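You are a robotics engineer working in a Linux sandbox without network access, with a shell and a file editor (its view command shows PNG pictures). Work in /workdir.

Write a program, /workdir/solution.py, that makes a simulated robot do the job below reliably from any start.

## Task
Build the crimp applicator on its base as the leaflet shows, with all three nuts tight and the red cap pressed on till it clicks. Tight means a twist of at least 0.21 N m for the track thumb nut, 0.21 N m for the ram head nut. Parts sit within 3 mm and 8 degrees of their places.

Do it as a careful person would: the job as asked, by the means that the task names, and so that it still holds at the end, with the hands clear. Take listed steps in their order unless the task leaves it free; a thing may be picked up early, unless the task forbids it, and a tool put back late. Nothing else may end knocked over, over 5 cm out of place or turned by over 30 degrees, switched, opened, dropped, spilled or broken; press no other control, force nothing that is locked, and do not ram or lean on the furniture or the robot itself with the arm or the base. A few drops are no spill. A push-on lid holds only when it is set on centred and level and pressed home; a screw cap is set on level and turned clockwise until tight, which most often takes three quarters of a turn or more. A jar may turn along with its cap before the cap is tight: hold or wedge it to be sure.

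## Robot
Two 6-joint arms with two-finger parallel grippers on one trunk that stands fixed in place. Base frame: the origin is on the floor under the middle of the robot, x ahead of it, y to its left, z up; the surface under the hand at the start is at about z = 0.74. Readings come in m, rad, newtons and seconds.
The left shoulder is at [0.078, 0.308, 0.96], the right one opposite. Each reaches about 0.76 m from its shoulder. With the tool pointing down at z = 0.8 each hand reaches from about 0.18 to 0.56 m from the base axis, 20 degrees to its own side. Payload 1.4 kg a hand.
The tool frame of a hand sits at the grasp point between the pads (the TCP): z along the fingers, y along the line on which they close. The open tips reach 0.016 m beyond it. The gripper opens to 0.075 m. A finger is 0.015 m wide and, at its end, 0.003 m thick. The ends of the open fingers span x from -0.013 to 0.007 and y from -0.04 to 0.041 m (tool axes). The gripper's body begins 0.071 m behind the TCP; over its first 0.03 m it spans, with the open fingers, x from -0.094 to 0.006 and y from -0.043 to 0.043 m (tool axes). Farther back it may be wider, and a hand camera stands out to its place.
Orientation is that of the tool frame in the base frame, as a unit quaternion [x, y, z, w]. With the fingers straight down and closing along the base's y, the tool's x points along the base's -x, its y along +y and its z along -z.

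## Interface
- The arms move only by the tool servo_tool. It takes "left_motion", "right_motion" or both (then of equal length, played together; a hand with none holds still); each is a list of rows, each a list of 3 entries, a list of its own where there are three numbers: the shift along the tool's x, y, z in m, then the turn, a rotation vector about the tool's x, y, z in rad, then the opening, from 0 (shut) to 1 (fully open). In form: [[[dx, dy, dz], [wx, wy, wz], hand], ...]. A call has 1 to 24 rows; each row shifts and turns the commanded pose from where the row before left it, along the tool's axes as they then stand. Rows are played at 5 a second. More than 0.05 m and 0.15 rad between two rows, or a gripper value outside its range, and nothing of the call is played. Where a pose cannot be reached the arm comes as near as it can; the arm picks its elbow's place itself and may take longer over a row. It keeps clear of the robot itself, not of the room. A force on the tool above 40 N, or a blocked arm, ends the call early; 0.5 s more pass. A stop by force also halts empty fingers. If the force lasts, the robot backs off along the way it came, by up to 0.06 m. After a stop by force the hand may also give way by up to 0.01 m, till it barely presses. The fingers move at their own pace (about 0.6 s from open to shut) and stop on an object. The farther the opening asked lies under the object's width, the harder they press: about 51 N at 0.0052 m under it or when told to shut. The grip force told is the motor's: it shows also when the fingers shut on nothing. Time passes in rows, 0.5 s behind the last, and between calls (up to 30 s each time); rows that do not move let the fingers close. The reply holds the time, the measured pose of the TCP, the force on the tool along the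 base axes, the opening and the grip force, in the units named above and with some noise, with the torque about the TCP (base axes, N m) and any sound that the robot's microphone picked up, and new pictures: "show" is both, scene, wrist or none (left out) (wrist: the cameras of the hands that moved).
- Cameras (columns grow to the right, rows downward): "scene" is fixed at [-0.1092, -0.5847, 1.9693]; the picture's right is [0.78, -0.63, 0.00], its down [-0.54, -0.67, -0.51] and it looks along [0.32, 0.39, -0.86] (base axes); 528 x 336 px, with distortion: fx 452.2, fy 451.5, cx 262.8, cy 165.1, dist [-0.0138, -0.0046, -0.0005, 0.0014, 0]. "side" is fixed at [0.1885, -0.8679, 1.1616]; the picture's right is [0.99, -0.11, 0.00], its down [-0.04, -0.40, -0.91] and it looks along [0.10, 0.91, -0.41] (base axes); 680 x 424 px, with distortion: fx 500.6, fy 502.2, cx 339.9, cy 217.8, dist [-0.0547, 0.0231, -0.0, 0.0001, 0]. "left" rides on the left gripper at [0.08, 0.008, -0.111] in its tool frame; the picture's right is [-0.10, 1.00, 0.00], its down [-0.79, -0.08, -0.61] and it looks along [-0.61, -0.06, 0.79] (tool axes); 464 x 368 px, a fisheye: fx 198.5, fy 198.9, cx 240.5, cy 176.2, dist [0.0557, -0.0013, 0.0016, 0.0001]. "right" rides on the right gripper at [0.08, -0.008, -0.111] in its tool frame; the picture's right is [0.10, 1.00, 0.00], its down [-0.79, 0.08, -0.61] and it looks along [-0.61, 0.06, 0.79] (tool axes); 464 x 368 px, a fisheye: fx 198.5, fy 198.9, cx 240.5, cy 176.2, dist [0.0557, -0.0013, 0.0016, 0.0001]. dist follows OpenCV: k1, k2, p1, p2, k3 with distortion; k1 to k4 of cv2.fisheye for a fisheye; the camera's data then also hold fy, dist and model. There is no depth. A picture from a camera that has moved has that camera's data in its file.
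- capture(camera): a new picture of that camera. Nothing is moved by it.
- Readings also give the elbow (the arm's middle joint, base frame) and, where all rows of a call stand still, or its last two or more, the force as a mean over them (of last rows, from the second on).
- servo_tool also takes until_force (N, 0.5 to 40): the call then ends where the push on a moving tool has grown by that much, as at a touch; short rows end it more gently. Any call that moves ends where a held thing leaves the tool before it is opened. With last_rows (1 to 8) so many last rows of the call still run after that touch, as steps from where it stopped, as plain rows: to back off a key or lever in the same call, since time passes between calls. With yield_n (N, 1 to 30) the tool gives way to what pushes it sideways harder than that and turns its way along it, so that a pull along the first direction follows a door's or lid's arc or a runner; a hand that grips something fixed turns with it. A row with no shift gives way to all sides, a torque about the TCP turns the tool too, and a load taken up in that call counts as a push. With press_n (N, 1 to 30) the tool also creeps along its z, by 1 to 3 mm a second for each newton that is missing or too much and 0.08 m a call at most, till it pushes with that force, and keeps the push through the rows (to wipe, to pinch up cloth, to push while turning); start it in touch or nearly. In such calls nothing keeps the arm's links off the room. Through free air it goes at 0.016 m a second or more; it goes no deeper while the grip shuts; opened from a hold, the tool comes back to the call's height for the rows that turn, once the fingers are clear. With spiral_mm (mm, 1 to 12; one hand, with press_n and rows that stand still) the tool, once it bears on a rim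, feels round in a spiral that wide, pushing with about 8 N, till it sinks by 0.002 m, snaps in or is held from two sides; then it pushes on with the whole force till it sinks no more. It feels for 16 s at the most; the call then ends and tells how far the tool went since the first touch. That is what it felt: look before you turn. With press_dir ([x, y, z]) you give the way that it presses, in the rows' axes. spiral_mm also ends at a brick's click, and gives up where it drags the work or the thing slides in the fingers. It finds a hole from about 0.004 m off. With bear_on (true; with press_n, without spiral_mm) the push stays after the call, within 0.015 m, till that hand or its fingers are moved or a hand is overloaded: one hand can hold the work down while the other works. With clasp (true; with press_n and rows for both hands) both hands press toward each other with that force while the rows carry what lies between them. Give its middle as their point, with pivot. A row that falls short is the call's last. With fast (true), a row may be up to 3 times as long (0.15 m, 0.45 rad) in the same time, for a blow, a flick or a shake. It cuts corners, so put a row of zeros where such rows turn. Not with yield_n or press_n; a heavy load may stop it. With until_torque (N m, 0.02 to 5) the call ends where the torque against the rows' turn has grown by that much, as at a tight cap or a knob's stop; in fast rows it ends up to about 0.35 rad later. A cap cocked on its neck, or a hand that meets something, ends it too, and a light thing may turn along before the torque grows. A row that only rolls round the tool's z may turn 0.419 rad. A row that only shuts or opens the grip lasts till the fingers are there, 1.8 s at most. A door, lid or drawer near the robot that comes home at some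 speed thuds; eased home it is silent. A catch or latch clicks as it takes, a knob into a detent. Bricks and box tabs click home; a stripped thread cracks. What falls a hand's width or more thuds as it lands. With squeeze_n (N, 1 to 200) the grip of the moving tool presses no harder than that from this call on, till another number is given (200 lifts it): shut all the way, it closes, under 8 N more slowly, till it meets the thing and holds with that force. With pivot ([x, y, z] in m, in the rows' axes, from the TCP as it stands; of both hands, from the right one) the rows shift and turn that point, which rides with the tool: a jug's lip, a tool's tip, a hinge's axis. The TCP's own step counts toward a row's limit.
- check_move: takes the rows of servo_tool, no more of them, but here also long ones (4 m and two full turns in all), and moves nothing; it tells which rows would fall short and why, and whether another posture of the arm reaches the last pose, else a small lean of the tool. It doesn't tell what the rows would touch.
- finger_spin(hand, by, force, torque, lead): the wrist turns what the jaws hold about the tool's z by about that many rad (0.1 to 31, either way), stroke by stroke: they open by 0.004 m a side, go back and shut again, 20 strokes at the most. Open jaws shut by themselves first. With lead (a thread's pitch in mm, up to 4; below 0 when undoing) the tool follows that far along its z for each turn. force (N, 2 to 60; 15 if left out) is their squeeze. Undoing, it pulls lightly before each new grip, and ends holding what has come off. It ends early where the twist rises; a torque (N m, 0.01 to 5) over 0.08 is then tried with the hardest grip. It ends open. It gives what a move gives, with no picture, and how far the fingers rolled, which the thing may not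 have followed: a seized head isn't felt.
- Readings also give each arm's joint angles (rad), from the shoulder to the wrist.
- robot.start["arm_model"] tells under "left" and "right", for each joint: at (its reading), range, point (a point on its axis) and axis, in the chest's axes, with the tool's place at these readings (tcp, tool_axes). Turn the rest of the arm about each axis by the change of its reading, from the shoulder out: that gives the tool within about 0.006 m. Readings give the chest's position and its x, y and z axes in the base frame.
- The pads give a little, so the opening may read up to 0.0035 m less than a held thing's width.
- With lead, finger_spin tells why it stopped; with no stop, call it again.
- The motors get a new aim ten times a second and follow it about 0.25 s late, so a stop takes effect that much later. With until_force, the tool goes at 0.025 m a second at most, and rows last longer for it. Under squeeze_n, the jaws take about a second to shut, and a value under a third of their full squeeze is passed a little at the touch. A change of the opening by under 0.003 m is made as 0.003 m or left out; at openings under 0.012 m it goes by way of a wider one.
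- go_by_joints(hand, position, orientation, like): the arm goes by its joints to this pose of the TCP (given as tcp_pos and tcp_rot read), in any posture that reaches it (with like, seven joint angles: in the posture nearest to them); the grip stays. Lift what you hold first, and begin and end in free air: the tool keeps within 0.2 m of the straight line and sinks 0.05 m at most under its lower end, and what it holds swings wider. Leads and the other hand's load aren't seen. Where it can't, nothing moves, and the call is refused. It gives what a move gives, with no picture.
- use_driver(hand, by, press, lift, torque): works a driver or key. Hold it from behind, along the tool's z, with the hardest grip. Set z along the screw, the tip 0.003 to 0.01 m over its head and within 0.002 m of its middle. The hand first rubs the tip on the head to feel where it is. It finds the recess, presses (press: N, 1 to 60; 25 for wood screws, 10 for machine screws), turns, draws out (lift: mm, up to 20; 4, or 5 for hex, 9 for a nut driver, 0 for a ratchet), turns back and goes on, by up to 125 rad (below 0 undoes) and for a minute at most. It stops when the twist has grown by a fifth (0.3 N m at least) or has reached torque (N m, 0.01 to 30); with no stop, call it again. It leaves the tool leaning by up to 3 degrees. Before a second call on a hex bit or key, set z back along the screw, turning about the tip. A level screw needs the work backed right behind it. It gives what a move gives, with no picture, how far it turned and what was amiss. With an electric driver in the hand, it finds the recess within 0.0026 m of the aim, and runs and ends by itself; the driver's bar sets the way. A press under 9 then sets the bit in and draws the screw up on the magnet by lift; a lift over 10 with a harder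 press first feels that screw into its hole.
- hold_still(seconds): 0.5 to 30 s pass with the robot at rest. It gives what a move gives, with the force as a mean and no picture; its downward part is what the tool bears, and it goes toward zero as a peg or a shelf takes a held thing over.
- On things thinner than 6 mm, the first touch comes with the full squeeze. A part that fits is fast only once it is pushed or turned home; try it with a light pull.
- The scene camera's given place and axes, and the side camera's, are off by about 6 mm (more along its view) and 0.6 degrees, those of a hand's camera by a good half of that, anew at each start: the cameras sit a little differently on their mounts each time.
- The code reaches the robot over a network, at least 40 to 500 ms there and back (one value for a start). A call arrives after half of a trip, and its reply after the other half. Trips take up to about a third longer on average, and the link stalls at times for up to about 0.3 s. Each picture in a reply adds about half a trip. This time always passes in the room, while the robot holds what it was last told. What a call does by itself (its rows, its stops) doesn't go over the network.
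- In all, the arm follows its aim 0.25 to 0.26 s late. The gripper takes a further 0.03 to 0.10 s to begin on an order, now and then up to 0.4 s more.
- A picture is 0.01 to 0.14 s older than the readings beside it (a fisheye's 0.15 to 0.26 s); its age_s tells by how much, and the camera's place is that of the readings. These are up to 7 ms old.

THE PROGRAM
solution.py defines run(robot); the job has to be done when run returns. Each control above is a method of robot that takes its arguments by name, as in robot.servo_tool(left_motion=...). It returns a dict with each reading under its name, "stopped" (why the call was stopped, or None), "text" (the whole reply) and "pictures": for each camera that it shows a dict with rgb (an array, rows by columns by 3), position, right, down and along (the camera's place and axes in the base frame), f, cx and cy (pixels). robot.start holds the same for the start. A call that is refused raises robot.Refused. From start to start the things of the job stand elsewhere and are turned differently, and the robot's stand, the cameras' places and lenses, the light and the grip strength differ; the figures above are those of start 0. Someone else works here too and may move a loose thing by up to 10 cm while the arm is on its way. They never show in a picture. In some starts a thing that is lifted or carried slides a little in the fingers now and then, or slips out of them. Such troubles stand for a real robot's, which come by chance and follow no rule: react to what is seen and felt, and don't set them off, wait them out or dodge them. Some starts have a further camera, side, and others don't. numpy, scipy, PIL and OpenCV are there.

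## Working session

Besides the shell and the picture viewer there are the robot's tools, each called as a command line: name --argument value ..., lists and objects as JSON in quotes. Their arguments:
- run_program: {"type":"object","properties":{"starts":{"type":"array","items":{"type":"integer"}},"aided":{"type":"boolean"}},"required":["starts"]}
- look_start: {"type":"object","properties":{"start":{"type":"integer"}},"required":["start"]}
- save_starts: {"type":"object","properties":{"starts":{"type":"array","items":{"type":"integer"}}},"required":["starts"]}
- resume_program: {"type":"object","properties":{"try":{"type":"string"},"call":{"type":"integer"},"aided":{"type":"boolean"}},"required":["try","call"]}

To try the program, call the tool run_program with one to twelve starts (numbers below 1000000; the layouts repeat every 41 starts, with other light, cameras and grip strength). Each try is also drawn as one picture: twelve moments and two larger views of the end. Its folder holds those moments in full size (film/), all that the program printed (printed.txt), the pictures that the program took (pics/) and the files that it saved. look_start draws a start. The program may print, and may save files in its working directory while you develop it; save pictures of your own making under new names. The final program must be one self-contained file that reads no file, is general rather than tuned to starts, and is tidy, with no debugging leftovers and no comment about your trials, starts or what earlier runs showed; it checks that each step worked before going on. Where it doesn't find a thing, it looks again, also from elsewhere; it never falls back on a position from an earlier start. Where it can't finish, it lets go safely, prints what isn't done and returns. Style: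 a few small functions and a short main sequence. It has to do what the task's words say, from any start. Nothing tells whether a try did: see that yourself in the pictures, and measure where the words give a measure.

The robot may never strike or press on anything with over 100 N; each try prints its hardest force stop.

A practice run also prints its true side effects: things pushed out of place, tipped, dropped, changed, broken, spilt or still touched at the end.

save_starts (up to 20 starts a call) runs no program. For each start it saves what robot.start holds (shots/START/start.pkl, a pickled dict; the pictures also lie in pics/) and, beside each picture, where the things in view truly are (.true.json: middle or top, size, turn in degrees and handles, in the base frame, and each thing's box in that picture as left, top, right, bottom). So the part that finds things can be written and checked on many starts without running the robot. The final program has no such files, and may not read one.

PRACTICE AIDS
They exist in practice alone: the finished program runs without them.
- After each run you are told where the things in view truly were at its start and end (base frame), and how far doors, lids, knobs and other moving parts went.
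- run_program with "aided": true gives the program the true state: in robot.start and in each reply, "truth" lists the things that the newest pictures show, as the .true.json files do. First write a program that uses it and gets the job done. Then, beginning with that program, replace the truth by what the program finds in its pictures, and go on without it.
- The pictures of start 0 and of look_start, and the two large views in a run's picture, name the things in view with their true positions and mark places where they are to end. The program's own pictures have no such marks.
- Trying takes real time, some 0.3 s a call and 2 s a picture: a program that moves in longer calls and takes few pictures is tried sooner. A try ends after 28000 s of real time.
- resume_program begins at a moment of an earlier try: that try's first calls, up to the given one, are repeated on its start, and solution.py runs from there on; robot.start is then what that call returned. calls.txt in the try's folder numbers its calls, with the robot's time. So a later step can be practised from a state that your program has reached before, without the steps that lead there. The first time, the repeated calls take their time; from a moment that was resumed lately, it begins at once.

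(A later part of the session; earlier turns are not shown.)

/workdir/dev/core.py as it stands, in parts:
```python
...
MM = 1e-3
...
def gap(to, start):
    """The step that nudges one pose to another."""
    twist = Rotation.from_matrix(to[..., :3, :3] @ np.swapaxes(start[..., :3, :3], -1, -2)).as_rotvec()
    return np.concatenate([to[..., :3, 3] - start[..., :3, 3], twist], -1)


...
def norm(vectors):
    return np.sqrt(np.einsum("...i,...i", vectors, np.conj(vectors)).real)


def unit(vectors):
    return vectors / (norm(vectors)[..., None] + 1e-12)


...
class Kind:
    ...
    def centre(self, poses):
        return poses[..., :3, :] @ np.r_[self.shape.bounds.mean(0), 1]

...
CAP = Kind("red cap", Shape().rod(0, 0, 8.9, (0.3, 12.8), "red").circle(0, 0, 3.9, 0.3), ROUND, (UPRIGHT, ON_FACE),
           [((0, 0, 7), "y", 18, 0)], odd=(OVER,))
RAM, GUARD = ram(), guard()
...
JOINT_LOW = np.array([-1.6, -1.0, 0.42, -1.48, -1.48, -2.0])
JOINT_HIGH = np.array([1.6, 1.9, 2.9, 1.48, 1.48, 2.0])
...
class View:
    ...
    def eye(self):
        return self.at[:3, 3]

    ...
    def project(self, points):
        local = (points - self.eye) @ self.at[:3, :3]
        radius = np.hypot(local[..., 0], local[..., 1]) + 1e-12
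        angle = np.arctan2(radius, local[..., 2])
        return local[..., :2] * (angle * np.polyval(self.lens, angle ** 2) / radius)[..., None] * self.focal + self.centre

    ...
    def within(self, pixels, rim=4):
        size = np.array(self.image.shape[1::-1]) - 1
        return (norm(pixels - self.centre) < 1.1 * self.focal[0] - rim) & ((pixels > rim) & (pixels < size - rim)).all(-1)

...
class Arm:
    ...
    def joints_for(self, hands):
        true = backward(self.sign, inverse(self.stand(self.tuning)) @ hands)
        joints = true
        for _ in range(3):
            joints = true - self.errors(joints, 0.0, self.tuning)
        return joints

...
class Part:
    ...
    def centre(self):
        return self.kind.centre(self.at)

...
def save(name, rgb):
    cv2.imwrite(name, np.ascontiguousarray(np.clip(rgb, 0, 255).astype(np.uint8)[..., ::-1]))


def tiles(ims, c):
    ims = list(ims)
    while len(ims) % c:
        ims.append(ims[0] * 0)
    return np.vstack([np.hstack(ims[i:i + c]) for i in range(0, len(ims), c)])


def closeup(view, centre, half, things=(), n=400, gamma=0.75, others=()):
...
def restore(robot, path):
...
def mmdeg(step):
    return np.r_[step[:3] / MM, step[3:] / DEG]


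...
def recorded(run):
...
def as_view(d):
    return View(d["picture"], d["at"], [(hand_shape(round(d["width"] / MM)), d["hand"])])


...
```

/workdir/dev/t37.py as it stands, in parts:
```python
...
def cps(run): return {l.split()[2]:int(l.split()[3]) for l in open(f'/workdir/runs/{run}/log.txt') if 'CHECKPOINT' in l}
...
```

```bash
cd /workdir; cat src/b_models.py | sed -n 1,223p | cut -c1-190
```

```text
# ---------------------------------------------------------------- the things of the job (mm)

STUDS = ((-15, 80), (-15, 20))
PIVOT, STOP_PIN, TOWER = (36, 70), (36, 14), (32, -50)
PLATE_TOP, STUD_TOP, PIVOT_TOP, TOWER_TOP, BLOCK_TOP, CHANNEL_TOP = 17.8, 70, 50, 76, 30, 44
RAM_TOP, RAM_STUD_TOP = 102, 134


def base_shape():
    base = Shape().box((-60, 60), (-105, 105), (0, PLATE_TOP))
    base.box((10, 56), (-76, -24), (PLATE_TOP, TOWER_TOP)).slot(*TOWER, 20.8, 20.8, TOWER_TOP)
    base.box((-37, 10), (-68, -32), (PLATE_TOP, BLOCK_TOP))
    for x in (-3, -25):
        base.slot(x, -50, 9.1, 19, BLOCK_TOP)
    for side in (-1, 1):
        outer, inner, floor = (-50 + side * y for y in (42, 30.2, 36.6))
        for xs, ys in (((-54.85, -41.15), (outer, floor)), ((-54.85, -50.6), (inner, floor)), ((-45.4, -41.15), (inner, floor))):
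            base.box(xs, ys, (PLATE_TOP, CHANNEL_TOP), edges=False)
        rim = [(-54.85, outer), (-54.85, inner), (-50.6, inner), (-50.6, floor),
               (-45.4, floor), (-45.4, inner), (-41.15, inner), (-41.15, outer)]
        for z in (PLATE_TOP, CHANNEL_TOP):
            base.line(*[(x, y, z) for x, y in rim + rim[:1]])
        for x, y in rim[:2] + rim[6:]:
            base.line((x, y, PLATE_TOP), (x, y, CHANNEL_TOP))
    for stud in STUDS:
        base.rod(*stud, 3.9, (PLATE_TOP, STUD_TOP - 0.8))
    base.rod(*PIVOT, 2.8, (PLATE_TOP, PIVOT_TOP))
    return base.rod(*STOP_PIN, 7, (PLATE_TOP, 30)).rod(*STOP_PIN, 2.4, (30, 44))


BASE = base_shape()
TABLE = Shape().box((-2000, 2000), (-2000, 2000), (-50, 0), edges=False)
LEAFLET = Shape().solid([(x, y, z) for y in (-250, 270) for x, z in ((170, 0), (350, 270), (350, 0))], edges=False)
TRUNK = Shape().box((-80, 172), (-440, 440), (700, 870)).rod(60, 300, 62, (870, 1020)).rod(60, -300, 62, (870, 1020))
# The room that loose parts may take up, and the room of what stands beside the work.
CLUTTER = Shape().box((-300, 170), (-520, 520), (0, 112), edges=False)
NEIGHBOURS = Shape().box((-300, 400), (-900, -520), (0, 70), edges=False)
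BOARD_TOP = 8
# The boards have their origins in their middles; these are their usual places beside the base.
LEFT_BOARD, LEFT_PLACE = Shape().box((-135, 135), (-130, 130), (0, BOARD_TOP)), shift(-0.05, 0.28)
RIGHT_BOARD, RIGHT_PLACE = Shape().box((-135, 135), (-132.5, 132.5), (0, BOARD_TOP)), shift(-0.05, -0.2825)


def with_holders(shape):
    return (shape.box((55, 101), (64.5, 110.5), (8, 44), "blue").box((80, 104), (-107.5, 32.5), (8, 42), "blue")
            .box((8, 32), (-101.5, 26.5), (8, 18), "blue").box((-48, -28), (-106.5, -18.5), (8, 24), "blue"))


HOLDERS, RACK = with_holders(Shape()), with_holders(Shape().box(*RIGHT_BOARD.bounds.T / MM))

ROUND, HALVES = turn("z", np.arange(24) * 15 * DEG), turn("z", [0, np.pi])
UPRIGHT, OVER, ON_SIDE, ON_FACE = np.eye(4), turn("y", np.pi), turn("x", np.pi / 2), turn("y", np.pi / 2)


@dataclass(eq=False)
class Kind:
    """A sort of part: z is up when it sits in its place, and 0 at its underside."""
    name: str
    shape: Shape
    alike: np.ndarray  # the poses in which it looks and works as it does unturned
    rests: tuple       # the ways in which it lies still on a table
    pinches: tuple     # where fingers take it: point, closing axis, width, cost
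    lift: float = 30   # how far it is raised to be clear of a holder
    weight: float = 0  # in N, where it is enough to bend the arm
    slop: int = 2      # by how many steps of tilt it may lean when let go of, and still settle as meant
    odd: tuple = ()    # further ways in which it may be found, but is never set down

    @property
    def is_round(self):
        return len(self.alike) >= len(ROUND)

    @property
    def size(self):
        return norm(np.ptp(self.shape.bounds, axis=0))

    @property
    def is_tall(self):
        return self.shape.bounds[1, 2] > 50 * MM

    @property
    def ways(self):
        return *self.rests, *self.odd

    def stands(self, way):
        """Whether this one of its ways has a tall part on its narrow end."""
        return self.is_tall and self.ways[way] is UPRIGHT

    def centre(self, poses):
        return poses[..., :3, :] @ np.r_[self.shape.bounds.mean(0), 1]

    def lowest(self, poses):
        return carry(poses, self.shape.vertices)[..., 2].min(-1)

    def resting(self, spots, turns):
        """The part's poses when it is turned so and lies with its middle over the spots."""
        middle = self.centre(turns)
        return pose(spots) @ shift(-middle[..., 0], -middle[..., 1], -self.lowest(turns)) @ turns

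    def squared(self, at):
        """The same pose of a round part, with its y axis level."""
        return at @ turn("z", np.arctan2(-at[2, 1], -at[2, 0])) if self.is_round else at


def either_way_up(alike, height):
    return products(alike, [UPRIGHT, shift(z=height * MM) @ OVER])


def ring(name, radius, height, colour, rests=(UPRIGHT,)):
    shape = Shape().rod(0, 0, radius, (0.5, height - 0.5), colour, 4.2)
    return Kind(name, shape, either_way_up(ROUND, height), rests, [((0, 0, height / 2), "y", 2 * radius, 0)])


def dial(name, radius, colour):
    shape = Shape().rod(0, 0, radius, (0.9, 9.2), colour, 4.1)
    return Kind(name, shape, ROUND, (UPRIGHT,), [((0, 0, 5), "y", 2 * radius, 0)], odd=(ON_FACE,))


def nut(name, colour, capped):
    rim = 15.3 if capped else 14.7
    shape = Shape().rod(0, 0, 8.6, (0.4, 6.3), colour).rod(0, 0, 14, (6.3, rim), colour).circle(0, 0, 4.2, 0.4)
    if capped:
        cap = [(r * np.cos(a), r * np.sin(a), z) for a in np.arange(12) * np.pi / 6 for r, z in ((14, rim), (12, 18.8))]
        shape.solid(cap, colour, False).circle(0, 0, 12, 18.8)
    else:
        shape.circle(0, 0, 4.2, rim)
    return Kind(name, shape, ROUND, (UPRIGHT, OVER, ON_FACE), [((0, 0, 10.5), "y", 27.5, 0)], odd=(turn("y", 47.5 * DEG),))


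def bar(name, xs, ys, height, colour, holes, alike, weight=0.0):
    shape = Shape().box(xs, ys, (0.15, height - 0.15), colour)
    for (y, radius), z in itertools.product(holes, (0.15, height - 0.15)):
        shape.circle(0, y, radius, z)
    pinches = [((sum(xs) / 2, sum(ys) / 2 + y, height / 2), "x", xs[1] - xs[0], abs(y) / 30) for y in (0, -12, 12)]
    return Kind(name, shape, alike, (UPRIGHT,), pinches, weight=weight)


def anvil(name, colour):
    profile = ((-9, 0.9), (9, 0.9), (-9, 20.7), (9, 20.7), (-1.6, 25.8), (1.6, 25.8))
    shape = Shape().solid([(x, y, z) for x in (-4, 4) for y, z in profile], colour)
    return Kind(name, shape, HALVES, (UPRIGHT, ON_FACE, ON_SIDE), [((0, 0, 19), "x", 8, 0), ((0, 0, 17), "y", 18, 0.3)], slop=1)


def crimper(name, colour):
    shape = Shape().box((-4.9, 4.9), (-12.9, 12.9), (44.2, 57.8), colour).box((-3.1, 3.1), (-8, 8), (0.5, 44.2), colour)
    return Kind(name, shape, HALVES, (ON_FACE,), [((0, 0, 51), "x", 10, 0), ((0, 0, 51), "y", 26, 0)], 52, 0.5, odd=(UPRIGHT,))


def ram():
    shape = Shape().box((-10, 10), (-10, 10), (1.5, 58), "silver").box((-66, 12), (-13.9, 13.9), (58.2, 67.8), "silver")
    shape.rod(0, 0, 3.7, (67.8, 99), "silver")
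    for x, z in itertools.product((-35, -57), (58.2, 67.8)):
        shape.slot(x, 0, 7, 17, z)
    pinches = [((-12, 0, 63), "y", 28, 0), ((-28, 0, 63), "y", 28, 0.5), ((0, 0, 80), "x", 7.5, 3), ((0, 0, 36), "x", 20, 1)]
    return Kind("ram", shape, UPRIGHT[None], (*turn("x", [86 * DEG, -86 * DEG]), turn("y", -45.3 * DEG)), pinches, 55, 3.4, 0)


def guard():
    shape = Shape().box((-2.5, 2.5), (-35.9, 35.9), (58.2, 69.9), "gold").box((-2.1, 2.1), (-35.8, 35.8), (0, 58.2))
    pinches = [((0, y, 63), "x", 5, abs(y) / 30) for y in (0, -12, 12)] + [((-1.6, 0, 52), "y", 71.8, 6)]
    return Kind("guard", shape, HALVES, (ON_FACE,), pinches, 35, odd=(UPRIGHT,))


BUSH, WASHER = ring("pivot bush", 12.3, 12, "gold", (UPRIGHT, ON_FACE)), ring("drag washer", 10.9, 8, "orange", (UPRIGHT, ON_FACE))
SPACER = ring("track spacer", 9.9, 16, "silver", (UPRIGHT, ON_FACE))
WIRE_ANVIL, INSULATION_ANVIL = anvil("wire anvil", "gold"), anvil("insulation anvil", "silver")
WIRE_CRIMPER, INSULATION_CRIMPER = crimper("wire crimper", "gold"), crimper("insulation crimper", "silver")
WIRE_DIAL, INSULATION_DIAL = dial("wire dial", 20.85, "black"), dial("insulation dial", 16.4, "orange")
THUMB_NUT, HEAD_NUT = nut("thumb nut", "black", False), nut("head nut", "silver", True)
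LEVER = bar("feed lever", (-10, 10), (-38.2, 40.2), 10, "orange", ((28.2, 4.4), (-28.2, 3.36)), either_way_up(UPRIGHT, 10))
TRACK = bar("feed track", (-20, 22), (-72, 50.3), 10, "silver", ((30, 4.3), (-30, 4.3)), UPRIGHT[None], 1.0)
GUIDE = bar("strip guide", (-12, 12), (-46, 46), 8, "black", ((30, 4.4), (-30, 4.4)), either_way_up(HALVES, 8))
CAP = Kind("red cap", Shape().rod(0, 0, 8.9, (0.3, 12.8), "red").circle(0, 0, 3.9, 0.3), ROUND, (UPRIGHT, ON_FACE),
           [((0, 0, 7), "y", 18, 0)], odd=(OVER,))
RAM, GUARD = ram(), guard()
NUTS = (THUMB_NUT, HEAD_NUT)
LEFT_KINDS = (BUSH, LEVER, SPACER, CAP, TRACK, GUIDE, WASHER, THUMB_NUT)
# Where parts stand in their holders on the right board.
HOMES = {kind: shift(*np.array(place) * MM) for kind, place in (
    (RAM, (78, 87.5, 9.8)), (GUARD, (-37.5, -63, 10)), (WIRE_CRIMPER, (92, -2.5, 9.9)), (INSULATION_CRIMPER, (92, -72.5, 9.9)),
    (WIRE_ANVIL, (20, -2.5, 10)), (INSULATION_ANVIL, (20, -72.5, 10)))}


HOVER = 14


@dataclass(eq=False)
class Step:
    """A line of the leaflet: the part, its place on the base, and its underside's height on meeting pin or slot."""
    kind: Kind
    place: tuple
    entry: float
    span: float = 0      # how far from its middle it meets them
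    leans: tuple = (0,)  # the angles at which it goes on, for a hand that can't hold it level there

    @property
    def seat(self):
        return shift(*np.array(self.place) * MM)

    @property
    def leanings(self):
        return turn("y", -np.array(self.leans) * DEG)

    @property
    def descent(self):
        return (self.entry + HOVER - self.place[2]) * MM


def on_studs(kind, height):
    return [Step(kind, (*stud, height), STUD_TOP) for stud in STUDS]


STEPS = [Step(BUSH, (*PIVOT, 18), PIVOT_TOP),
         Step(WIRE_ANVIL, (-3, -50, 20), BLOCK_TOP, 9), Step(INSULATION_ANVIL, (-25, -50, 20), BLOCK_TOP, 9),
         Step(LEVER, (36, 42, 30), PIVOT_TOP, 28, (0, 6, 10, 13, 16, 19)), *on_studs(SPACER, 18),
         Step(CAP, (*PIVOT, 40), PIVOT_TOP), Step(TRACK, (-15, 50, 34), STUD_TOP, 30),
         Step(GUIDE, (-15, 50, 42), STUD_TOP, 30), *on_studs(WASHER, 50), *on_studs(THUMB_NUT, 58),
         Step(RAM, (*TOWER, 34), TOWER_TOP, 10),
         Step(WIRE_CRIMPER, (-3, -50, 58), RAM_TOP, 8), Step(INSULATION_CRIMPER, (-25, -50, 58), RAM_TOP, 8),
         Step(WIRE_DIAL, (*TOWER, 102), RAM_STUD_TOP), Step(INSULATION_DIAL, (*TOWER, 112), RAM_STUD_TOP),
         Step(GUARD, (-48, -50, 18), CHANNEL_TOP, 36), Step(HEAD_NUT, (*TOWER, 122), RAM_STUD_TOP)]
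RAM_STEP = next(step for step in STEPS if step.kind is RAM)
```

```bash
cd /workdir; awk '/STEP .* guard attempt 0/{p=1} p' runs/052_start83/log.txt | cut -c1-200 | sed -n '61,130p' | grep -v "base \|held"; awk '/STEP .* guard attempt 0/{p=1} p' runs/052_start83/log.txt | grep "TROUBLE\|plan\|set down\|STEP" | cut -c1-150 | tail -42 | head -20
```

```text
1643   peck aim [ 0.07  0.03 -0.04] got [ 8.25  6.41 -0.6 ] h 9.4 F [-1.9 -1.2  7. ]
1646   slid? 0.41/0.72 0.45/0.67 [ 1.17  0.05 -1.68 -0.1   0.36 -0.05]
1649   peck aim [ 0.07  0.03 -0.04] got [ 3.74  4.05 -0.23] h 9.9 F [-4.5 -2.3  9.9]
1650 TROUBLE the guard does not go in 
1650 STEP 18 guard attempt 3
1653 search 0.390554279248652 0.46230110080762843 348 [0.49 0.07 0.74]
1662   peck aim [ 0.07  0.03 -0.04] got [ 8.25  6.78 -0.65] h 9.9 F [-1.1 -1.8  6.7]
1668   peck aim [ 0.07  0.03 -0.04] got [ 8.43  6.49 -0.58] h 9.4 F [-2.2 -2.7  7.8]
1675   peck aim [ 0.07  0.03 -0.04] got [ 7.68  7.61 -0.42] h 9.8 F [-1.8 -1.3  7.3]
1677 TROUBLE the guard does not go in 
1677 STEP 18 guard attempt 4
1681 search 0.4110766375655211 0.4876801595522489 346 [0.49 0.07 0.74]
1691   peck aim [ 0.07  0.03 -0.04] got [ 8.48  7.39 -0.59] h 10.2 F [-1.2 -1.3  6. ]
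1698   peck aim [ 0.07  0.04 -0.04] got [ 7.66  5.83 -0.62] h 9.9 F [-1.2 -1.1  6.8]
1704   peck aim [ 0.07  0.03 -0.04] got [ 6.17  5.8  -0.42] h 9.6 F [-1.9 -3.   8.4]
1706 TROUBLE the guard does not go in 
1706 STEP 18 guard attempt 5
1711 search 0.41776422383848555 0.47760718053254836 349 [0.49 0.07 0.74]
1720   peck aim [ 0.07  0.03 -0.04] got [ 8.07  6.05 -0.53] h 10.3 F [-1.2 -0.7  6.7]
1726   peck aim [ 0.07  0.03 -0.04] got [ 6.92  7.   -0.31] h 9.9 F [-1.8 -1.7  7. ]
1732   peck aim [ 0.07  0.04 -0.04] got [ 7.05  5.65 -0.51] h 9.3 F [-2.9 -2.3  8.1]
1734 TROUBLE the guard does not go in 
1734 STEP 18 guard attempt 6
1738 search 0.41397362066171994 0.4598438361879728 347 [0.49 0.07 0.74]
1748   peck aim [ 0.07  0.03 -0.04] got [ 7.99  6.52 -0.88] h -2.3 F [2.7 0.7 1.7]
1750   slid? 0.40/0.50 0.43/0.49 [ 1.05 -0.12 -1.49 -0.   -0.08 -0.04]
1750   depth by camera 2.6
1756   peck aim [ 0.07  0.03 -0.04] got [-0.92 -0.29  0.35] h -2.7 F [1.9 1.1 2.2]
1757   depth by camera 2.8
1762   peck aim [ 0.56 -0.08 -0.23] got [-1.13 -0.33  0.39] h -5.1 F [2.  0.1 1.8]
1507 STEP 18 guard attempt 0
1514 plan guard share 0.0 lean 0 5.5 [('right', 1, 1, -15.0, 0, [0.44, 0.02, 0.76], [0.0, 0.0, 1.0])]
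1525 TROUBLE the right arm can't go straight there 
1525 STEP 18 guard attempt 1
1528   set down [-1.77  0.52 -4.35 -0.08  0.78 -0.03] [1.6 1.5 0.7]
1535 TROUBLE the guard is not where it was 
1535 STEP 18 guard attempt 2
1588 plan guard share 0.0 lean 0 24.6 [('right', 3, 0, -97.5, 0, [0.38, -0.18, 0.75], [-1.0, 0.0, 0.0]), ('right', 3, 0, -60.0, 0, [0.44, 0.02, 0.76],
1599   set down [-1.62 -0.03  1.43  0.    0.46  0.09] [-1.  -0.8  5.7]
1604 plan guard share 0.0 lean 0 11.9 [('right', 3, 0, -52.5, 0, [0.44, 0.02, 0.76], [0.0, 0.0, 1.0])]
1650 TROUBLE the guard does not go in 
1650 STEP 18 guard attempt 3
1677 TROUBLE the guard does not go in 
1677 STEP 18 guard attempt 4
1706 TROUBLE the guard does not go in 
1706 STEP 18 guard attempt 5
1734 TROUBLE the guard does not go in 
1734 STEP 18 guard attempt 6
1803 TROUBLE the guard does not go in 
1803 STEP 18 guard attempt 7
```

```bash
cd /workdir; ls runs/052_start83/ runs/052_start83/film | tr '\n' ' '; cat dev/t64.py | head -30
```

```text
runs/052_start83/: calls.txt cp_0.pkl cp_1.pkl cp_10.pkl cp_11.pkl cp_12.pkl cp_13.pkl cp_14.pkl cp_15.pkl cp_16.pkl cp_17.pkl cp_2.pkl cp_3.pkl cp_4.pkl cp_5.pkl cp_6.pkl cp_7.pkl cp_8.pkl cp_9.pkl cp_start.pkl film film.png log.txt pics printed.txt sheet0.png sheet1.png sheet2.png sheet3.png sheet4.png sheet5.png sheet6.png sheet7.png sheet8.png sheet9.png solution.py truth.pkl views.pkl  runs/052_start83/film: 00_0s.png 01_74s.png 02_136s.png 03_260s.png 04_405s.png 05_628s.png 06_908s.png 07_1122s.png 08_1383s.png 09_1796s.png 10_2213s.png 11_2686s.png from t37 import *
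def close(run,k,tgt,half,n,dmax=0.17,skip=8,every=1):
    R=[d for d in recorded(run) if d['call']>cps(run)[str(k)]][skip:]; tgt=np.array(tgt); ims=[]
    for d in R:
        v=as_view(d)
        if d['load'] is None and norm(v.eye-tgt)<dmax and v.within(v.project(tgt[None]))[0] and (v.at[:3,2]@unit(tgt-v.eye))>0.6:
            ims.append(closeup(v,tgt,half,[],300)); print(d['call'],end=' ')
            if len(ims)>=n*every: break
    print()
    ims=ims[::every]
    return ims+[np.zeros((300,300,3),np.uint8)]*(n-len(ims))
if __name__=='__main__':
    ims=close('050_start63',5,(0.664,-0.02,0.75),0.05,4,0.2,0)+close('050_start55',10,(0.47,0.1,0.79),0.06,8,0.2,8)+close('050_start47',12,(0.451,0.075,0.798),0.08,4,0.22,8)
    save('/workdir/v/a.png',tiles(ims,4))
```

```bash
cd /workdir; python - <<'EOF'
from PIL import Image
ims=[Image.open(f'runs/052_start83/film/{n}.png').convert('RGB') for n in ('09_1796s','10_2213s')]
print(ims[0].size)
w,h=ims[0].size
o=Image.new('RGB',(w*2,h))
for i,m in enumerate(ims): o.paste(m,(i*w,0))
o.save('v/a.png')
EOF
```

```text
(640, 400)
```

View /workdir/v/a.png

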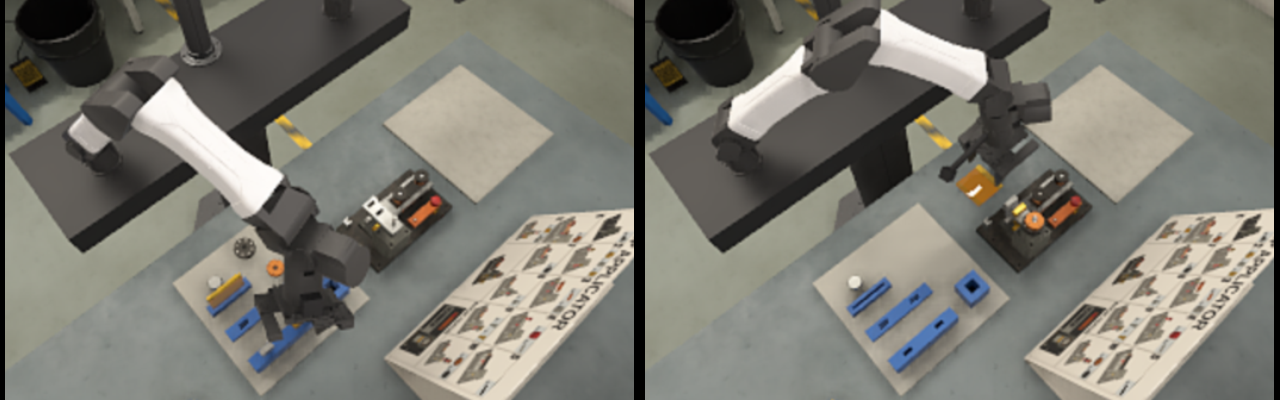

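```bash
cd /workdir/dev; cat > t80.py <<'EOF'
from t37 import *
run='052_start83'
R=[d for d in recorded(run) if d['call']>cps(run)['17'] and d['load'] is not None]
print(len(R), R[0].keys())
ims=[]
for d in [R[i] for i in (7,8,9,10,11,14)]:
    v=as_view(d); print(d['call'], (v.at[:3,3]/MM).round(), d['joints'].round(2) if 'joints' in d else '')
    ims.append(np.ascontiguousarray(d['picture']['rgb']) if 'picture' in d else v.rgb)
save('/workdir/v/a.png',np.vstack([np.hstack(ims[:3]),np.hstack(ims[3:])]))
EOF
OMP_NUM_THREADS=1 python t80.py
```

```text
82 dict_keys(['call', 'side', 'picture', 'at', 'hand', 'width', 'truth', 'load'])
1020 [285.  13. 822.] 
1023 [283.  13. 851.] 
1027 [284.  12. 850.] 
1031 [ 258.  -78. 1017.] 
1032 [ 258.  -78. 1018.] 
1040 [282.  12. 851.] 
```

View /workdir/v/a.png

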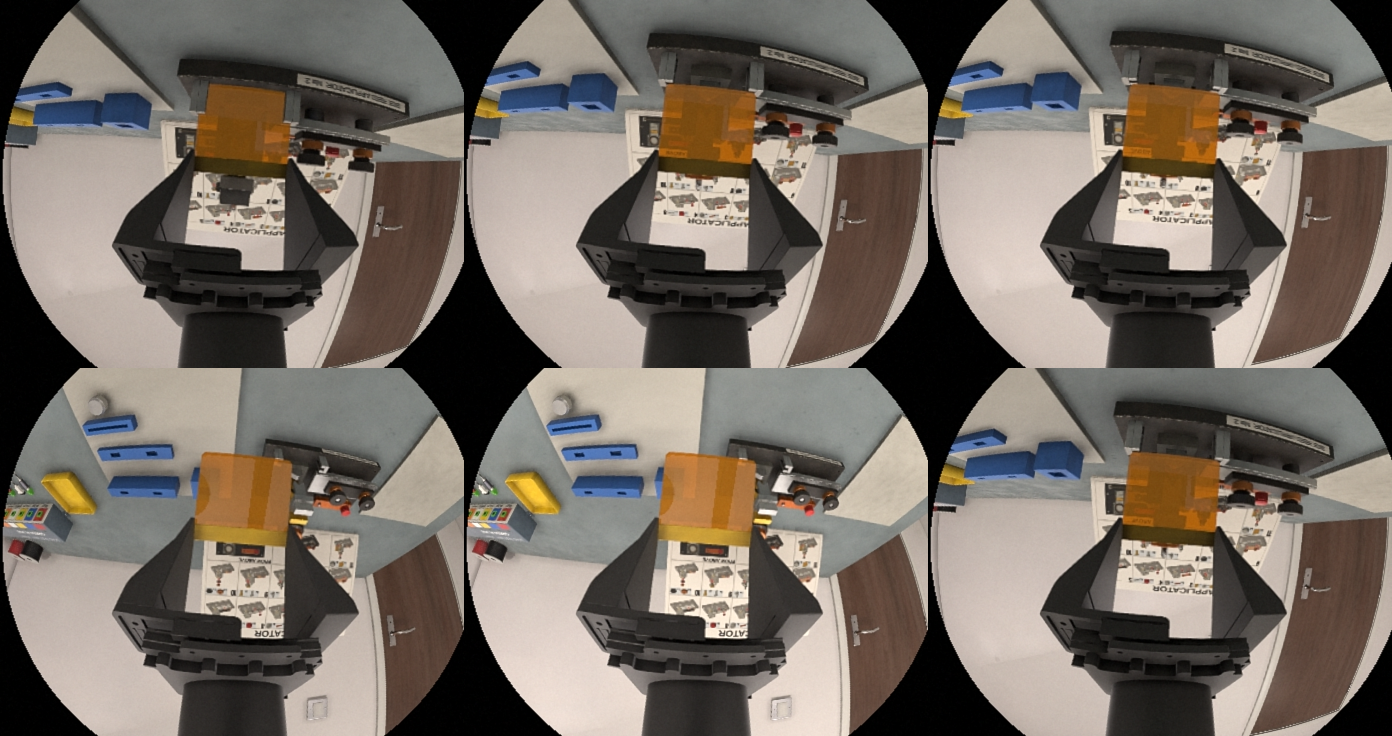

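```bash
cd /workdir/dev; cat > t80.py <<'EOF'
from t37 import *
run='052_start83'
R=[d for d in recorded(run) if d['call']>cps(run)['17'] and d['load'] is not None]
b=restore(Rb,f'/workdir/runs/{run}/cp_17.pkl')
arm=b.arms[1]
print(JOINT_LOW,JOINT_HIGH)
for d in R[5:20]:
    print(d['call'], arm.joints_for(d['hand']).round(3), (d['hand'][:3,3]/MM).round())
EOF
OMP_NUM_THREADS=1 python t80.py; sed -n '1015,1030p' ../runs/052_start83/calls.txt | cut -c1-260; grep -n "JOINT_LOW\b" ../src/a_geometry.py | head -3
```

```text
[-1.6  -1.    0.42 -1.48 -1.48 -2.  ] [1.6  1.9  2.9  1.48 1.48 2.  ]
1010 [0.91 0.44 1.75 0.27 0.73 0.65] [421.  16. 909.]
1012 [0.92 0.56 1.82 0.1  0.72 0.65] [420.  19. 850.]
1020 [ 0.92  0.63  1.86 -0.02  0.76  0.64] [423.  19. 823.]
1023 [0.92 0.56 1.84 0.06 0.75 0.64] [421.  20. 853.]
1027 [0.92 0.55 1.85 0.03 0.76 0.64] [423.  19. 854.]
1031 [0.69 0.31 1.58 0.92 0.3  0.62] [379. -70. 950.]
1032 [0.69 0.31 1.58 0.91 0.3  0.62] [379. -70. 950.]
1034 [0.92 0.45 1.76 0.24 0.76 0.64] [421.  18. 911.]
1036 [0.92 0.55 1.85 0.06 0.75 0.64] [421.  19. 853.]
1040 [0.93 0.55 1.85 0.06 0.76 0.64] [420.  19. 853.]
1044 [0.93 0.55 1.86 0.02 0.77 0.64] [423.  21. 856.]
1048 [0.69 0.31 1.58 0.92 0.3  0.61] [378. -70. 950.]
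1049 [0.69 0.31 1.58 0.92 0.31 0.61] [378. -70. 951.]
1051 [0.92 0.45 1.76 0.24 0.75 0.63] [421.  17. 909.]
1053 [0.92 0.56 1.84 0.05 0.75 0.63] [422.  19. 852.]
1015 2272.0 s servo_tool
1016 2273.0 s servo_tool
1017 2275.3 s servo_tool
1018 2276.3 s servo_tool
1019 2279.3 s servo_tool
1020 2280.1 s servo_tool
1021 2283.1 s servo_tool
1022 2284.3 s servo_tool
1023 2285.1 s servo_tool
1024 2288.1 s servo_tool
1025 2289.6 s servo_tool
1026 2291.0 s servo_tool
1027 2291.8 s servo_tool
1028 2295.0 s servo_tool
1029 2296.4 s servo_tool
1030 2299.0 s servo_tool
```

```bash
cd /workdir; grep -H "peck aim" runs/04[89]*/log.txt runs/05[012]*/log.txt | awk '{for(i=1;i<=NF;i++) if($i=="h" && $(i+1)>4) print}' | cut -c1-150 | awk -F: '{c[$1]++; if(c[$1]<=2) print} END{for(k in c) print k, c[k]}'; grep -h "peck aim" runs/04[89]*/log.txt runs/05[012]*/log.txt | wc -l; awk '/STEP .* guard attempt 6/{p=1} p' runs/052_start83/log.txt | grep -v "base \|held\|slid" | cut -c1-150 | head -50
```

```text
runs/050_start62/log.txt:1216   peck aim [ 0.05 -0.15 -0.05] got [ 5.21  3.01 -0.1 ] h 7.3 F [-0.6 -0.8  3.6]
runs/050_start62/log.txt:1223   peck aim [ 0.05 -0.15 -0.05] got [0.17 2.92 0.25] h 4.8 F [-0.6 -1.2  5.6]
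runs/052_start83/log.txt: 946   peck aim [-0.04 -0.09  0.  ] got [ 1.97 -0.6   0.1 ] h 6.0 F [-1.3  0.9  7.3]
runs/052_start83/log.txt: 949   peck aim [-0.06 -0.1   0.  ] got [0.22 0.36 0.02] h 5.8 F [-0.9  0.1  7.4]
runs/052_start93/log.txt: 726   peck aim [-0.06 -0.12  0.  ] got [ 1.22  0.55 -0.01] h 4.2 F [-0.9  1.6  7.9]
runs/052_start93/log.txt 1
runs/052_start83/log.txt 46
runs/050_start62/log.txt 3
1730
1734 STEP 18 guard attempt 6
1738 search 0.41397362066171994 0.4598438361879728 347 [0.49 0.07 0.74]
1748   peck aim [ 0.07  0.03 -0.04] got [ 7.99  6.52 -0.88] h -2.3 F [2.7 0.7 1.7]
1750   depth by camera 2.6
1756   peck aim [ 0.07  0.03 -0.04] got [-0.92 -0.29  0.35] h -2.7 F [1.9 1.1 2.2]
1757   depth by camera 2.8
1762   peck aim [ 0.56 -0.08 -0.23] got [-1.13 -0.33  0.39] h -5.1 F [2.  0.1 1.8]
1764   depth by camera 4.9
1767   lower [-0.18 -0.49  0.37] h 11.4 F [-1.  -1.4  5.3]
1773   lower [ 1.61  0.03 -0.02] h 10.4 F [-5.5 -4.3 11.9]
1778   lower [ 2.14 -0.11 -0.37] h 10.7 F [-3.9 -3.7 10.8]
1785   lower [ 2.89 -0.01 -0.67] h 9.9 F [-7.3 -6.8 14.6]
1787   depth by camera 17.3
1795   peck aim [ 0.22 -0.23 -0.13] got [ 5.63  3.72 -0.42] h 9.4 F [-4.4 -3.6  8.6]
1802   peck aim [ 0.07  0.03 -0.04] got [ 4.86  4.48 -0.22] h 10.0 F [-4.5 -2.4  8.8]
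1803 TROUBLE the guard does not go in 
1803 STEP 18 guard attempt 7
1807 search 0.40563574748796577 0.46649993549693713 352 [0.48 0.07 0.74]
1817   peck aim [ 0.07  0.03 -0.04] got [ 8.28  6.97 -0.64] h 10.1 F [-2.9 -1.1  7.1]
1824   peck aim [ 0.07  0.03 -0.04] got [ 5.85  5.99 -0.34] h 9.5 F [-2.3 -3.1  6.8]
1831   peck aim [ 0.07  0.03 -0.04] got [ 5.85  5.19 -0.36] h 9.7 F [-2.9 -2.3  8.7]
1832 TROUBLE the guard does not go in 
1832 STEP 18 guard attempt 8
1836 search 0.420890615694271 0.46355537934736774 352 [0.49 0.07 0.74]
1845   peck aim [ 0.07  0.03 -0.04] got [ 5.26  2.39 -0.39] h 10.4 F [-3.5 -1.9  8.8]
1852   peck aim [ 0.07  0.03 -0.04] got [ 5.94  4.1  -0.45] h 9.9 F [-3.  -2.2  9. ]
1858   peck aim [ 0.07  0.03 -0.04] got [ 5.08  4.08 -0.51] h 9.5 F [-3.1 -2.8  9.2]
1859 TROUBLE the guard does not go in 
1859 STEP 18 guard attempt 9
1862 search 0.38887892903594967 0.4573449321176814 348 [0.49 0.07 0.74]
1872   peck aim [ 0.07  0.03 -0.04] got [ 5.3   4.45 -0.41] h 10.0 F [-2.7 -3.   9. ]
1878   peck aim [ 0.07  0.03 -0.04] got [ 5.6   4.93 -0.26] h 9.8 F [-3.  -2.7  8.9]
1884   peck aim [ 0.07  0.03 -0.04] got [ 5.29  4.13 -0.32] h 9.8 F [-3.5 -2.5  8.2]
1885 TROUBLE the guard does not go in 
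1885 STEP 18 guard attempt 10
1890 search 0.40018728288695005 0.44614401630971623 348 [0.49 0.07 0.74]
1897   peck aim [ 0.07  0.03 -0.04] got [ 6.55  5.37 -0.59] h 10.3 F [-2.1 -1.1  8.3]
1903   peck aim [ 0.07  0.04 -0.04] got [ 6.57  7.38 -0.57] h 8.5 F [ 1.3 -1.7  4.2]
1911   peck aim [ 0.06  0.03 -0.04] got [ 6.37  7.32 -0.3 ] h 9.9 F [-1.5 -2.2  6.8]
1912 TROUBLE the guard does not go in 
1912 STEP 18 guard attempt 11
1916 search 0.37894620843400684 0.4528962073967471 342 [0.49 0.07 0.74]
1926   peck aim [ 0.07  0.04 -0.04] got [ 8.24  5.82 -0.42] h 10.2 F [-1.9 -1.3  5.7]
1932   peck aim [ 0.07  0.04 -0.04] got [ 6.38  6.4  -0.44] h 9.7 F [-2.3 -1.7  8.3]
1939   peck aim [ 0.07  0.03 -0.04] got [ 7.11  7.39 -0.64] h 9.2 F [-2.3 -3.1  8.1]
1941 TROUBLE the guard does not go in 
1941 STEP 18 guard attempt 12
1945 search 0.39847725802384565 0.4682394794005453 341 [0.49 0.07 0.74]
1955   peck aim [ 0.06  0.04 -0.04] got [ 7.29  6.16 -0.63] h 9.7 F [-3.2 -3.   7.2]
1963   peck aim [ 0.07  0.04 -0.04] got [ 8.14  5.33 -0.82] h 0.5 F [1.7 0.9 1.8]
```

```bash
cd /workdir/dev; sed -n '/^def closeup/,/^def /p;/^def show/,/^def /p;/^def record(/,/^def /p' devtools.py | head -60; python -c "
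from PIL import Image
im=Image.open('/workdir/runs/052_start83/sheet8.png'); print(im.size)"
```

```text
def closeup(view, centre, half, things=(), n=400, gamma=0.75, others=()):
    d = unit(np.asarray(centre) - view.eye)
    u = unit(np.cross(d, UP if abs(d[2]) < 0.98 else (1, 0, 0))); v = np.cross(d, u)
    g = np.linspace(-half, half, n)
    m = view.project(centre + g[None, :, None] * u + g[:, None, None] * v).astype(np.float32)
    im = cv2.remap(view.image, m, None, cv2.INTER_CUBIC)
    im = (255 * (np.clip(im, 0, 255) / 255) ** gamma).astype(np.uint8)
    for k, (shape, at) in enumerate(things):
        P = carry(at, view.visible(shape, at, [t for j, t in enumerate(things) if j != k] + list(others))[0]) - view.eye
        P = P[P @ d > 0.01]
        P = P / (P @ d)[:, None] * norm(centre - view.eye)
        for q in (np.c_[P @ u, P @ v] + half) / (2 * half) * (n - 1):
            if np.abs(q).max() < 2000:
                cv2.circle(im, (int(q[0] * 16), int(q[1] * 16)), 13, ((0, 255, 0), (255, 0, 255), (0, 255, 255))[k % 3], -1, cv2.LINE_AA, 4)
    return im


class Counted:
    def __init__(self, robot, first=0):
        self.robot, self.calls, self.start, self.Refused, self.pics = robot, first, robot.start, robot.Refused, None

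    def __getattr__(self, name):
        if name.startswith("__"):
        def call(**kw):
            self.calls += 1
            if time.time() - T0 > LIMIT[0] or os.path.exists("/workdir/STOP"):
                raise SystemExit("time limit")
            return getattr(self.robot, name)(**kw)
        return call


def checkpoint(name, bench):
def show(view, shape, at, more=(), half=None):
    half = half or max(0.03, 0.6 * norm(np.ptp(shape.bounds, axis=0)))
    IMS.append(closeup(view, carry(at, shape.bounds.mean(0)), half, [(shape, at), *more], 240))
    if "runs" in os.getcwd():
        save("sheet%d.png" % ((len(IMS) - 1) // 24), tiles(IMS[(len(IMS) - 1) // 24 * 24:], 6))


def record(arm, reply):
def record(arm, reply):
    arm.truth = reply.get("truth")
    if "runs" in os.getcwd() and hasattr(arm.robot, "calls"):
        picture = dict(reply["pictures"][arm.side])
        picture["rgb"] = cv2.imencode(".png", picture["rgb"])[1]
        with open("views.pkl", "ab") as f:
            pickle.dump(dict(call=arm.robot.calls, side=arm.side, picture=picture, at=arm.hand @ arm.mount, hand=arm.hand, width=arm.width, truth=reply.get("truth"),
                             load=arm.load and (arm.load.kind.name, arm.load.in_hand)), f)


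def recorded(run):
(1440, 960)
```

```bash
cd /workdir/dev; cat > t80.py <<'EOF'
from t37 import *
run='052_start83'
R=[d for d in recorded(run) if d['call']>cps(run)['17']]
ims=[]
for d in [d for d in R if 1000<=d['call']<=1027][-8:]:
    v=as_view(d); 
    if d['load'] is None:
        ims.append(closeup(v,d['hand'][:3,3]+d['hand'][:3,2]*0.04,0.06,[],340)); print(d['call'],None); continue
    at=d['hand']@d['load'][1]
    print(d['call'], mmdeg(gap(d['load'][1],np.eye(4))))
    ims.append(closeup(v,GUARD.centre(at),0.06,[(GUARD.shape,at)],340))
ims+=[np.zeros_like(ims[0])]*(8-len(ims))
save('/workdir/v/a.png',tiles(ims,4))
EOF
OMP_NUM_THREADS=1 python t80.py
```

```text
1001 None
1007 [  37.05   -0.     48.1    -0.   -128.45   -0.  ]
1010 [  32.28    0.06   44.76   -0.25 -127.1     0.07]
1012 [  31.76    0.08   45.69   -0.22 -128.      0.07]
1020 [  34.63    0.13   46.76   -0.13 -128.13    0.09]
1023 [  35.38    0.26   45.51    0.01 -126.58    0.35]
1027 [  35.76    0.11   44.96   -0.14 -126.23    0.17]
```

View /workdir/v/a.png

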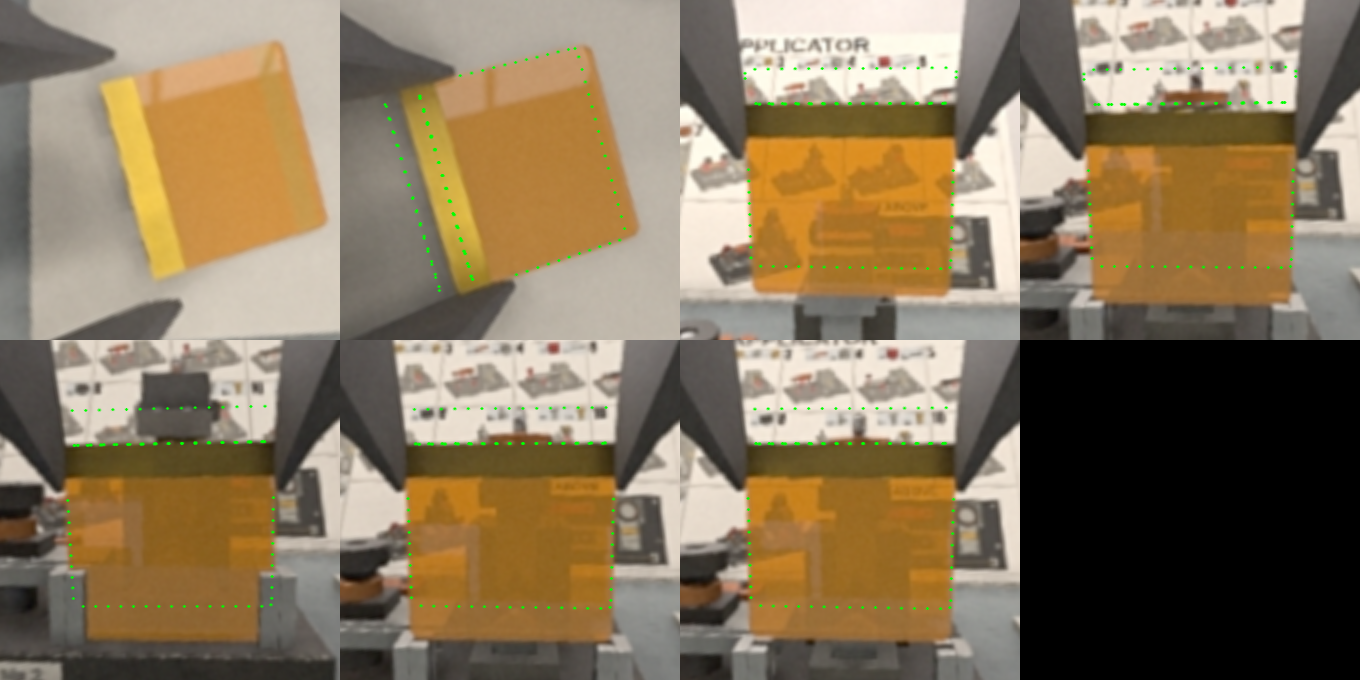

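```bash
cd /workdir; awk '/STEP .* red cap attempt 0/{p=1} p' runs/052_start102/log.txt | grep -v "base \|reach\|board\|search" | cut -c1-210 | head -70
```

```text
 735 STEP 6 red cap attempt 0
 741   choices 22 [(2.02, 0.71, 0.86, 'L', 0), (1.88, 0.7, 0.86, 'L', 0), (1.86, 0.7, 0.86, 'L', 0), (1.86, 0.7, 0.86, 'L', 0)]
 741   examined red cap 0.71 like 0.86 111 moved 0.4 True 
 742 plan red cap share 0.0 lean 0 4.3 [('left', 0, 0, -30.0, 0, [0.52, 0.04, 0.78], [0.0, 0.0, 1.0])]
 744   hover 0.74 like 0.84 57 [ 0.62  0.98 -0.32 -0.01 -0.01 -0.  ]
 746   shut [-0.25 -0.92 -0.14 -0.05 -0.28  0.07] width 16.9 of 18.0
 747   held 0.57 like 0.62 30 [-1.76 -0.05 -0.3   0.01 -0.17 -0.  ]
 748   lifted [-2.07  0.59 32.05  0.24  0.51 -0.04] [-1.8  0.8 -0.8] w 16.9
 750 TESTDROP red cap [531.  50. 829.]
 751 TROUBLE test drop 
 751 STEP 6 red cap attempt 1
 819 parts feed track 0.91 [-145,336] t0 | strip guide 0.97 [-75,337] t0 | drag washer 1.05 [-89,241] t0 | drag washer 0.94 [36,299] t0 | thumb nut 1.02 [-24,242] t2 | thumb nut 0.76 [-49,144] t40 | ram 0.70 [-
 833   choices 52 [(1.37, 0.41, 0.66, 'L', 89), (1.37, 0.41, 0.66, 'L', 89), (1.37, 0.41, 0.66, 'L', 89), (1.37, 0.41, 0.66, 'L', 89)]
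 833   examined red cap 0.41 like 0.66 136 moved 2.2 True 
 837 plan red cap share 0.0 lean 0 11.3 [('left', 0, 2, -105.0, 0, [0.49, 0.34, 0.76], [-1.0, 0.0, 0.0]), ('left', 0, 1, 45.0, 0, [0.52, 0.04, 0.78], [0.0, 0.0, 1.0])]
 840   hover 0.39 like 0.71 68 [-0.58 -2.07  0.15 -0.04 -0.02 -0.77]
 842   shut [-0.76  2.34 -0.47 -0.31 -0.28 -0.07] width 16.9 of 18.0
 843   held 0.44 like 0.70 40 [-2.92 -0.04 -0.42 -0.03  0.42 -0.1 ]
 844   lifted [ 5.76 -2.74 46.6  -0.56 -1.33 -0.02] [-1.8  1.8  0.1] w 16.9
 848   held 0.77 like 0.90 40 [ 0.15  0.01  0.03  0.01 -0.25  0.03]
 850   set down [ 1.72 -1.07  1.09 -0.04 -0.01 -0.33] [-2.3  0.4  3.3]
 856   choices 12 [(1.86, 0.67, 0.87, 'L', 89), (1.85, 0.67, 0.87, 'L', 89), (1.68, 0.68, 0.87, 'f', 89), (1.65, 0.67, 0.87, 'f', 89)]
 856   examined red cap 0.67 like 0.87 123 moved 4.1 True 
 857 plan red cap share 0.0 lean 0 5.9 [('left', 0, 1, 45.0, 0, [0.52, 0.04, 0.78], [0.0, 0.0, 1.0])]
 861   hover 0.66 like 0.83 43 [ 0.45 -1.54  0.27  0.03  0.01  0.4 ]
 863   shut [ 0.49  0.69 -1.32 -0.31  0.04  0.06] width 16.6 of 18.0
 864   held 0.52 like 0.80 29 [-2.2  -0.01 -0.24 -0.05  0.77 -0.05]
 865   lifted [-0.6  -0.31 36.03  0.03 -0.15 -0.06] [ 0.2 -0.2 -1.4] w 16.6
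 871   slid? 0.41/0.65 0.47/0.70 [-1.04 -0.14 -0.3  -0.02 -6.3  -0.07]
 871   held 0.41 like 0.65 28 [-0.34 -0.11 -0.37  0.03 -1.19  0.02]
 873   slid? 0.36/0.66 0.56/0.68 [-0.42 -0.08 -0.17 -0.03 -4.32 -0.1 ]
 873   held 0.36 like 0.66 28 [ 0.11  0.01  0.05 -0.05 -0.18 -0.05]
 875   peck aim [ 0.05 -0.09  0.  ] got [-3.63 -0.86 -0.01] h -4.6 F [1.2 0.4 3.7]
 877   slid? 0.33/0.76 0.41/0.78 [ 1.46 -0.33 -0.32  0.21  5.8   0.47]
 877   held 0.33 like 0.76 28 [0.43 0.03 0.28 0.11 0.95 0.11]
 877   depth by camera 3.3
 878   press 5 [-4.23 -1.22  0.16] h 3.6 F [ 1.8 -0.5  7.2]
 879   press 8 [-4.44 -1.16  0.1 ] h 2.5 F [1.5 0.7 8.6]
 880   press 11 [-4.93 -1.69  0.17] h 1.6 F [ 2.6  0.2 12.7]
 881   press 15 [-5.34 -1.46  0.15] h 0.7 F [-0.4  1.1 15. ]
 882   press 19 [-5.73 -1.29  0.16] h -0.4 F [-0.4  1.  18.9]
 883   press 24 [-7.16 -0.8   0.11] h -3.3 F [ 0.   0.7 22.7]
 885 TROUBLE the red cap does not click 
 885 STEP 6 red cap attempt 2
 888   slid? 0.41/0.69 0.52/0.71 [-0.79 -0.05 -0.73 -0.16 -4.91 -0.42]
 888   held 0.41 like 0.69 30 [-0.52 -0.03 -0.34 -0.05 -1.02 -0.05]
 890   slid? 0.40/0.71 0.58/0.72 [-0.22 -0.03 -0.31 -0.17 -3.54 -0.43]
 890   held 0.4 like 0.71 28 [ 0.11  0.    0.07 -0.05  0.02 -0.06]
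 892   peck aim [-0.02 -0.05  0.  ] got [-2.99 -1.38 -0.23] h -4.3 F [0.6 0.4 3.6]
 893   slid? 0.34/0.74 0.44/0.77 [ 1.43 -0.45  0.17  0.2   7.19  0.49]
 893   held 0.34 like 0.74 28 [ 0.24 -0.02  0.21  0.05  1.06  0.05]
 893   depth by camera 3.6
 895   press 5 [-2.73 -1.11 -0.19] h 4.2 F [-0.6  1.1  6.6]
 896   press 8 [-2.49 -1.14 -0.26] h 3.1 F [-0.1  1.4  9. ]
 897   press 11 [-0.94  0.22  0.01] h -5.4 F [-0.4  0.7  9.8]
 898   press 15 [-1.17  0.57  0.08] h -6.5 F [-1.1 -0.1 14.2]
 899   press 19 [-1.8   0.39  0.1 ] h -7.6 F [ 0.  -0.1 17.5]
 900   press 24 [-4.44  0.64  0.13] h -10.8 F [ 0.3  1.8 22.4]
 903 TROUBLE the red cap does not click 
 903 STEP 6 red cap attempt 3
 913   held 0.63 like 0.69 29 [0.18 0.07 0.1  0.07 4.45 0.07]
 916   held 0.45 like 0.69 28 [-0.45 -0.03 -0.31 -0.12 -5.46 -0.11]
 918   slid? 0.36/0.72 0.52/0.70 [-0.42 -0.05 -0.4   0.02 -4.03  0.05]
 918   held 0.36 like 0.72 29 [0.26 0.12 0.21 0.01 0.25 0.03]
 920   peck aim [ 0.07 -0.09  0.  ] got [-2.68 -2.38 -0.16] h -9.4 F [-3.  -1.3  1.1]
 922   press 5 [-2.79 -3.17  0.  ] h -3.2 F [-2.   0.9  4.7]
 924   press 8 [-2.7  -3.8   0.18] h -4.2 F [3.8 0.  8.1]
 925   press 11 [-3.44 -3.59  0.52] h -5.6 F [ 2.6 -0.3  9.9]
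 926   press 15 [-3.5  -3.35  0.66] h -6.6 F [ 1.3  1.1 14.4]
 927   press 19 [-4.28 -3.54  0.93] h -8.2 F [ 2.5 -0.5 17.6]
```

```bash
cd /workdir/dev; cat > t80.py <<'EOF'
from t37 import *
run='052_start102'
R=[d for d in recorded(run) if d['call']>cps(run)['5']]
ims=[]
for d in R[:60]:
    v=as_view(d)
    if d['load'] is None:
        for tgt in ((0.49,0.34,0.757),):
            tgt=np.array(tgt)
            if norm(v.eye-tgt)<0.15 and v.within(v.project(tgt[None]))[0] and (v.at[:3,2]@unit(tgt-v.eye))>0.6:
                ims.append(closeup(v,tgt,0.025,[],260)); print(d['call'],'free')
        continue
    at=d['hand']@d['load'][1]
    print(d['call'], at[:3,2].round(2))
    ims.append(closeup(v,CAP.centre(at),0.022,[(CAP.shape,at)],260))
ims=ims[:15]
ims+=[np.zeros_like(ims[0])]*(15-len(ims))
save('/workdir/v/a.png',tiles(ims,5))
EOF
OMP_NUM_THREADS=1 python t80.py | head -15 | tr '\n' ';'
```

```text
422 [-0. -0.  1.];471 [ 0.34 -0.94  0.01];475 [-0.26  0.97 -0.  ];481 free;483 free;491 [-0.26  0.97  0.  ];495 [0. 0. 1.];497 [-0.01 -0.01  1.  ];499 [ 0.   -0.01  1.  ];508 [-0.    0.01  1.  ];510 [-0.01 -0.01  1.  ];512 [ 0.   -0.01  1.  ];521 [-0.93 -0.    0.36];522 [-0.93 -0.    0.36];524 [-0.   -0.01  1.  ];
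```

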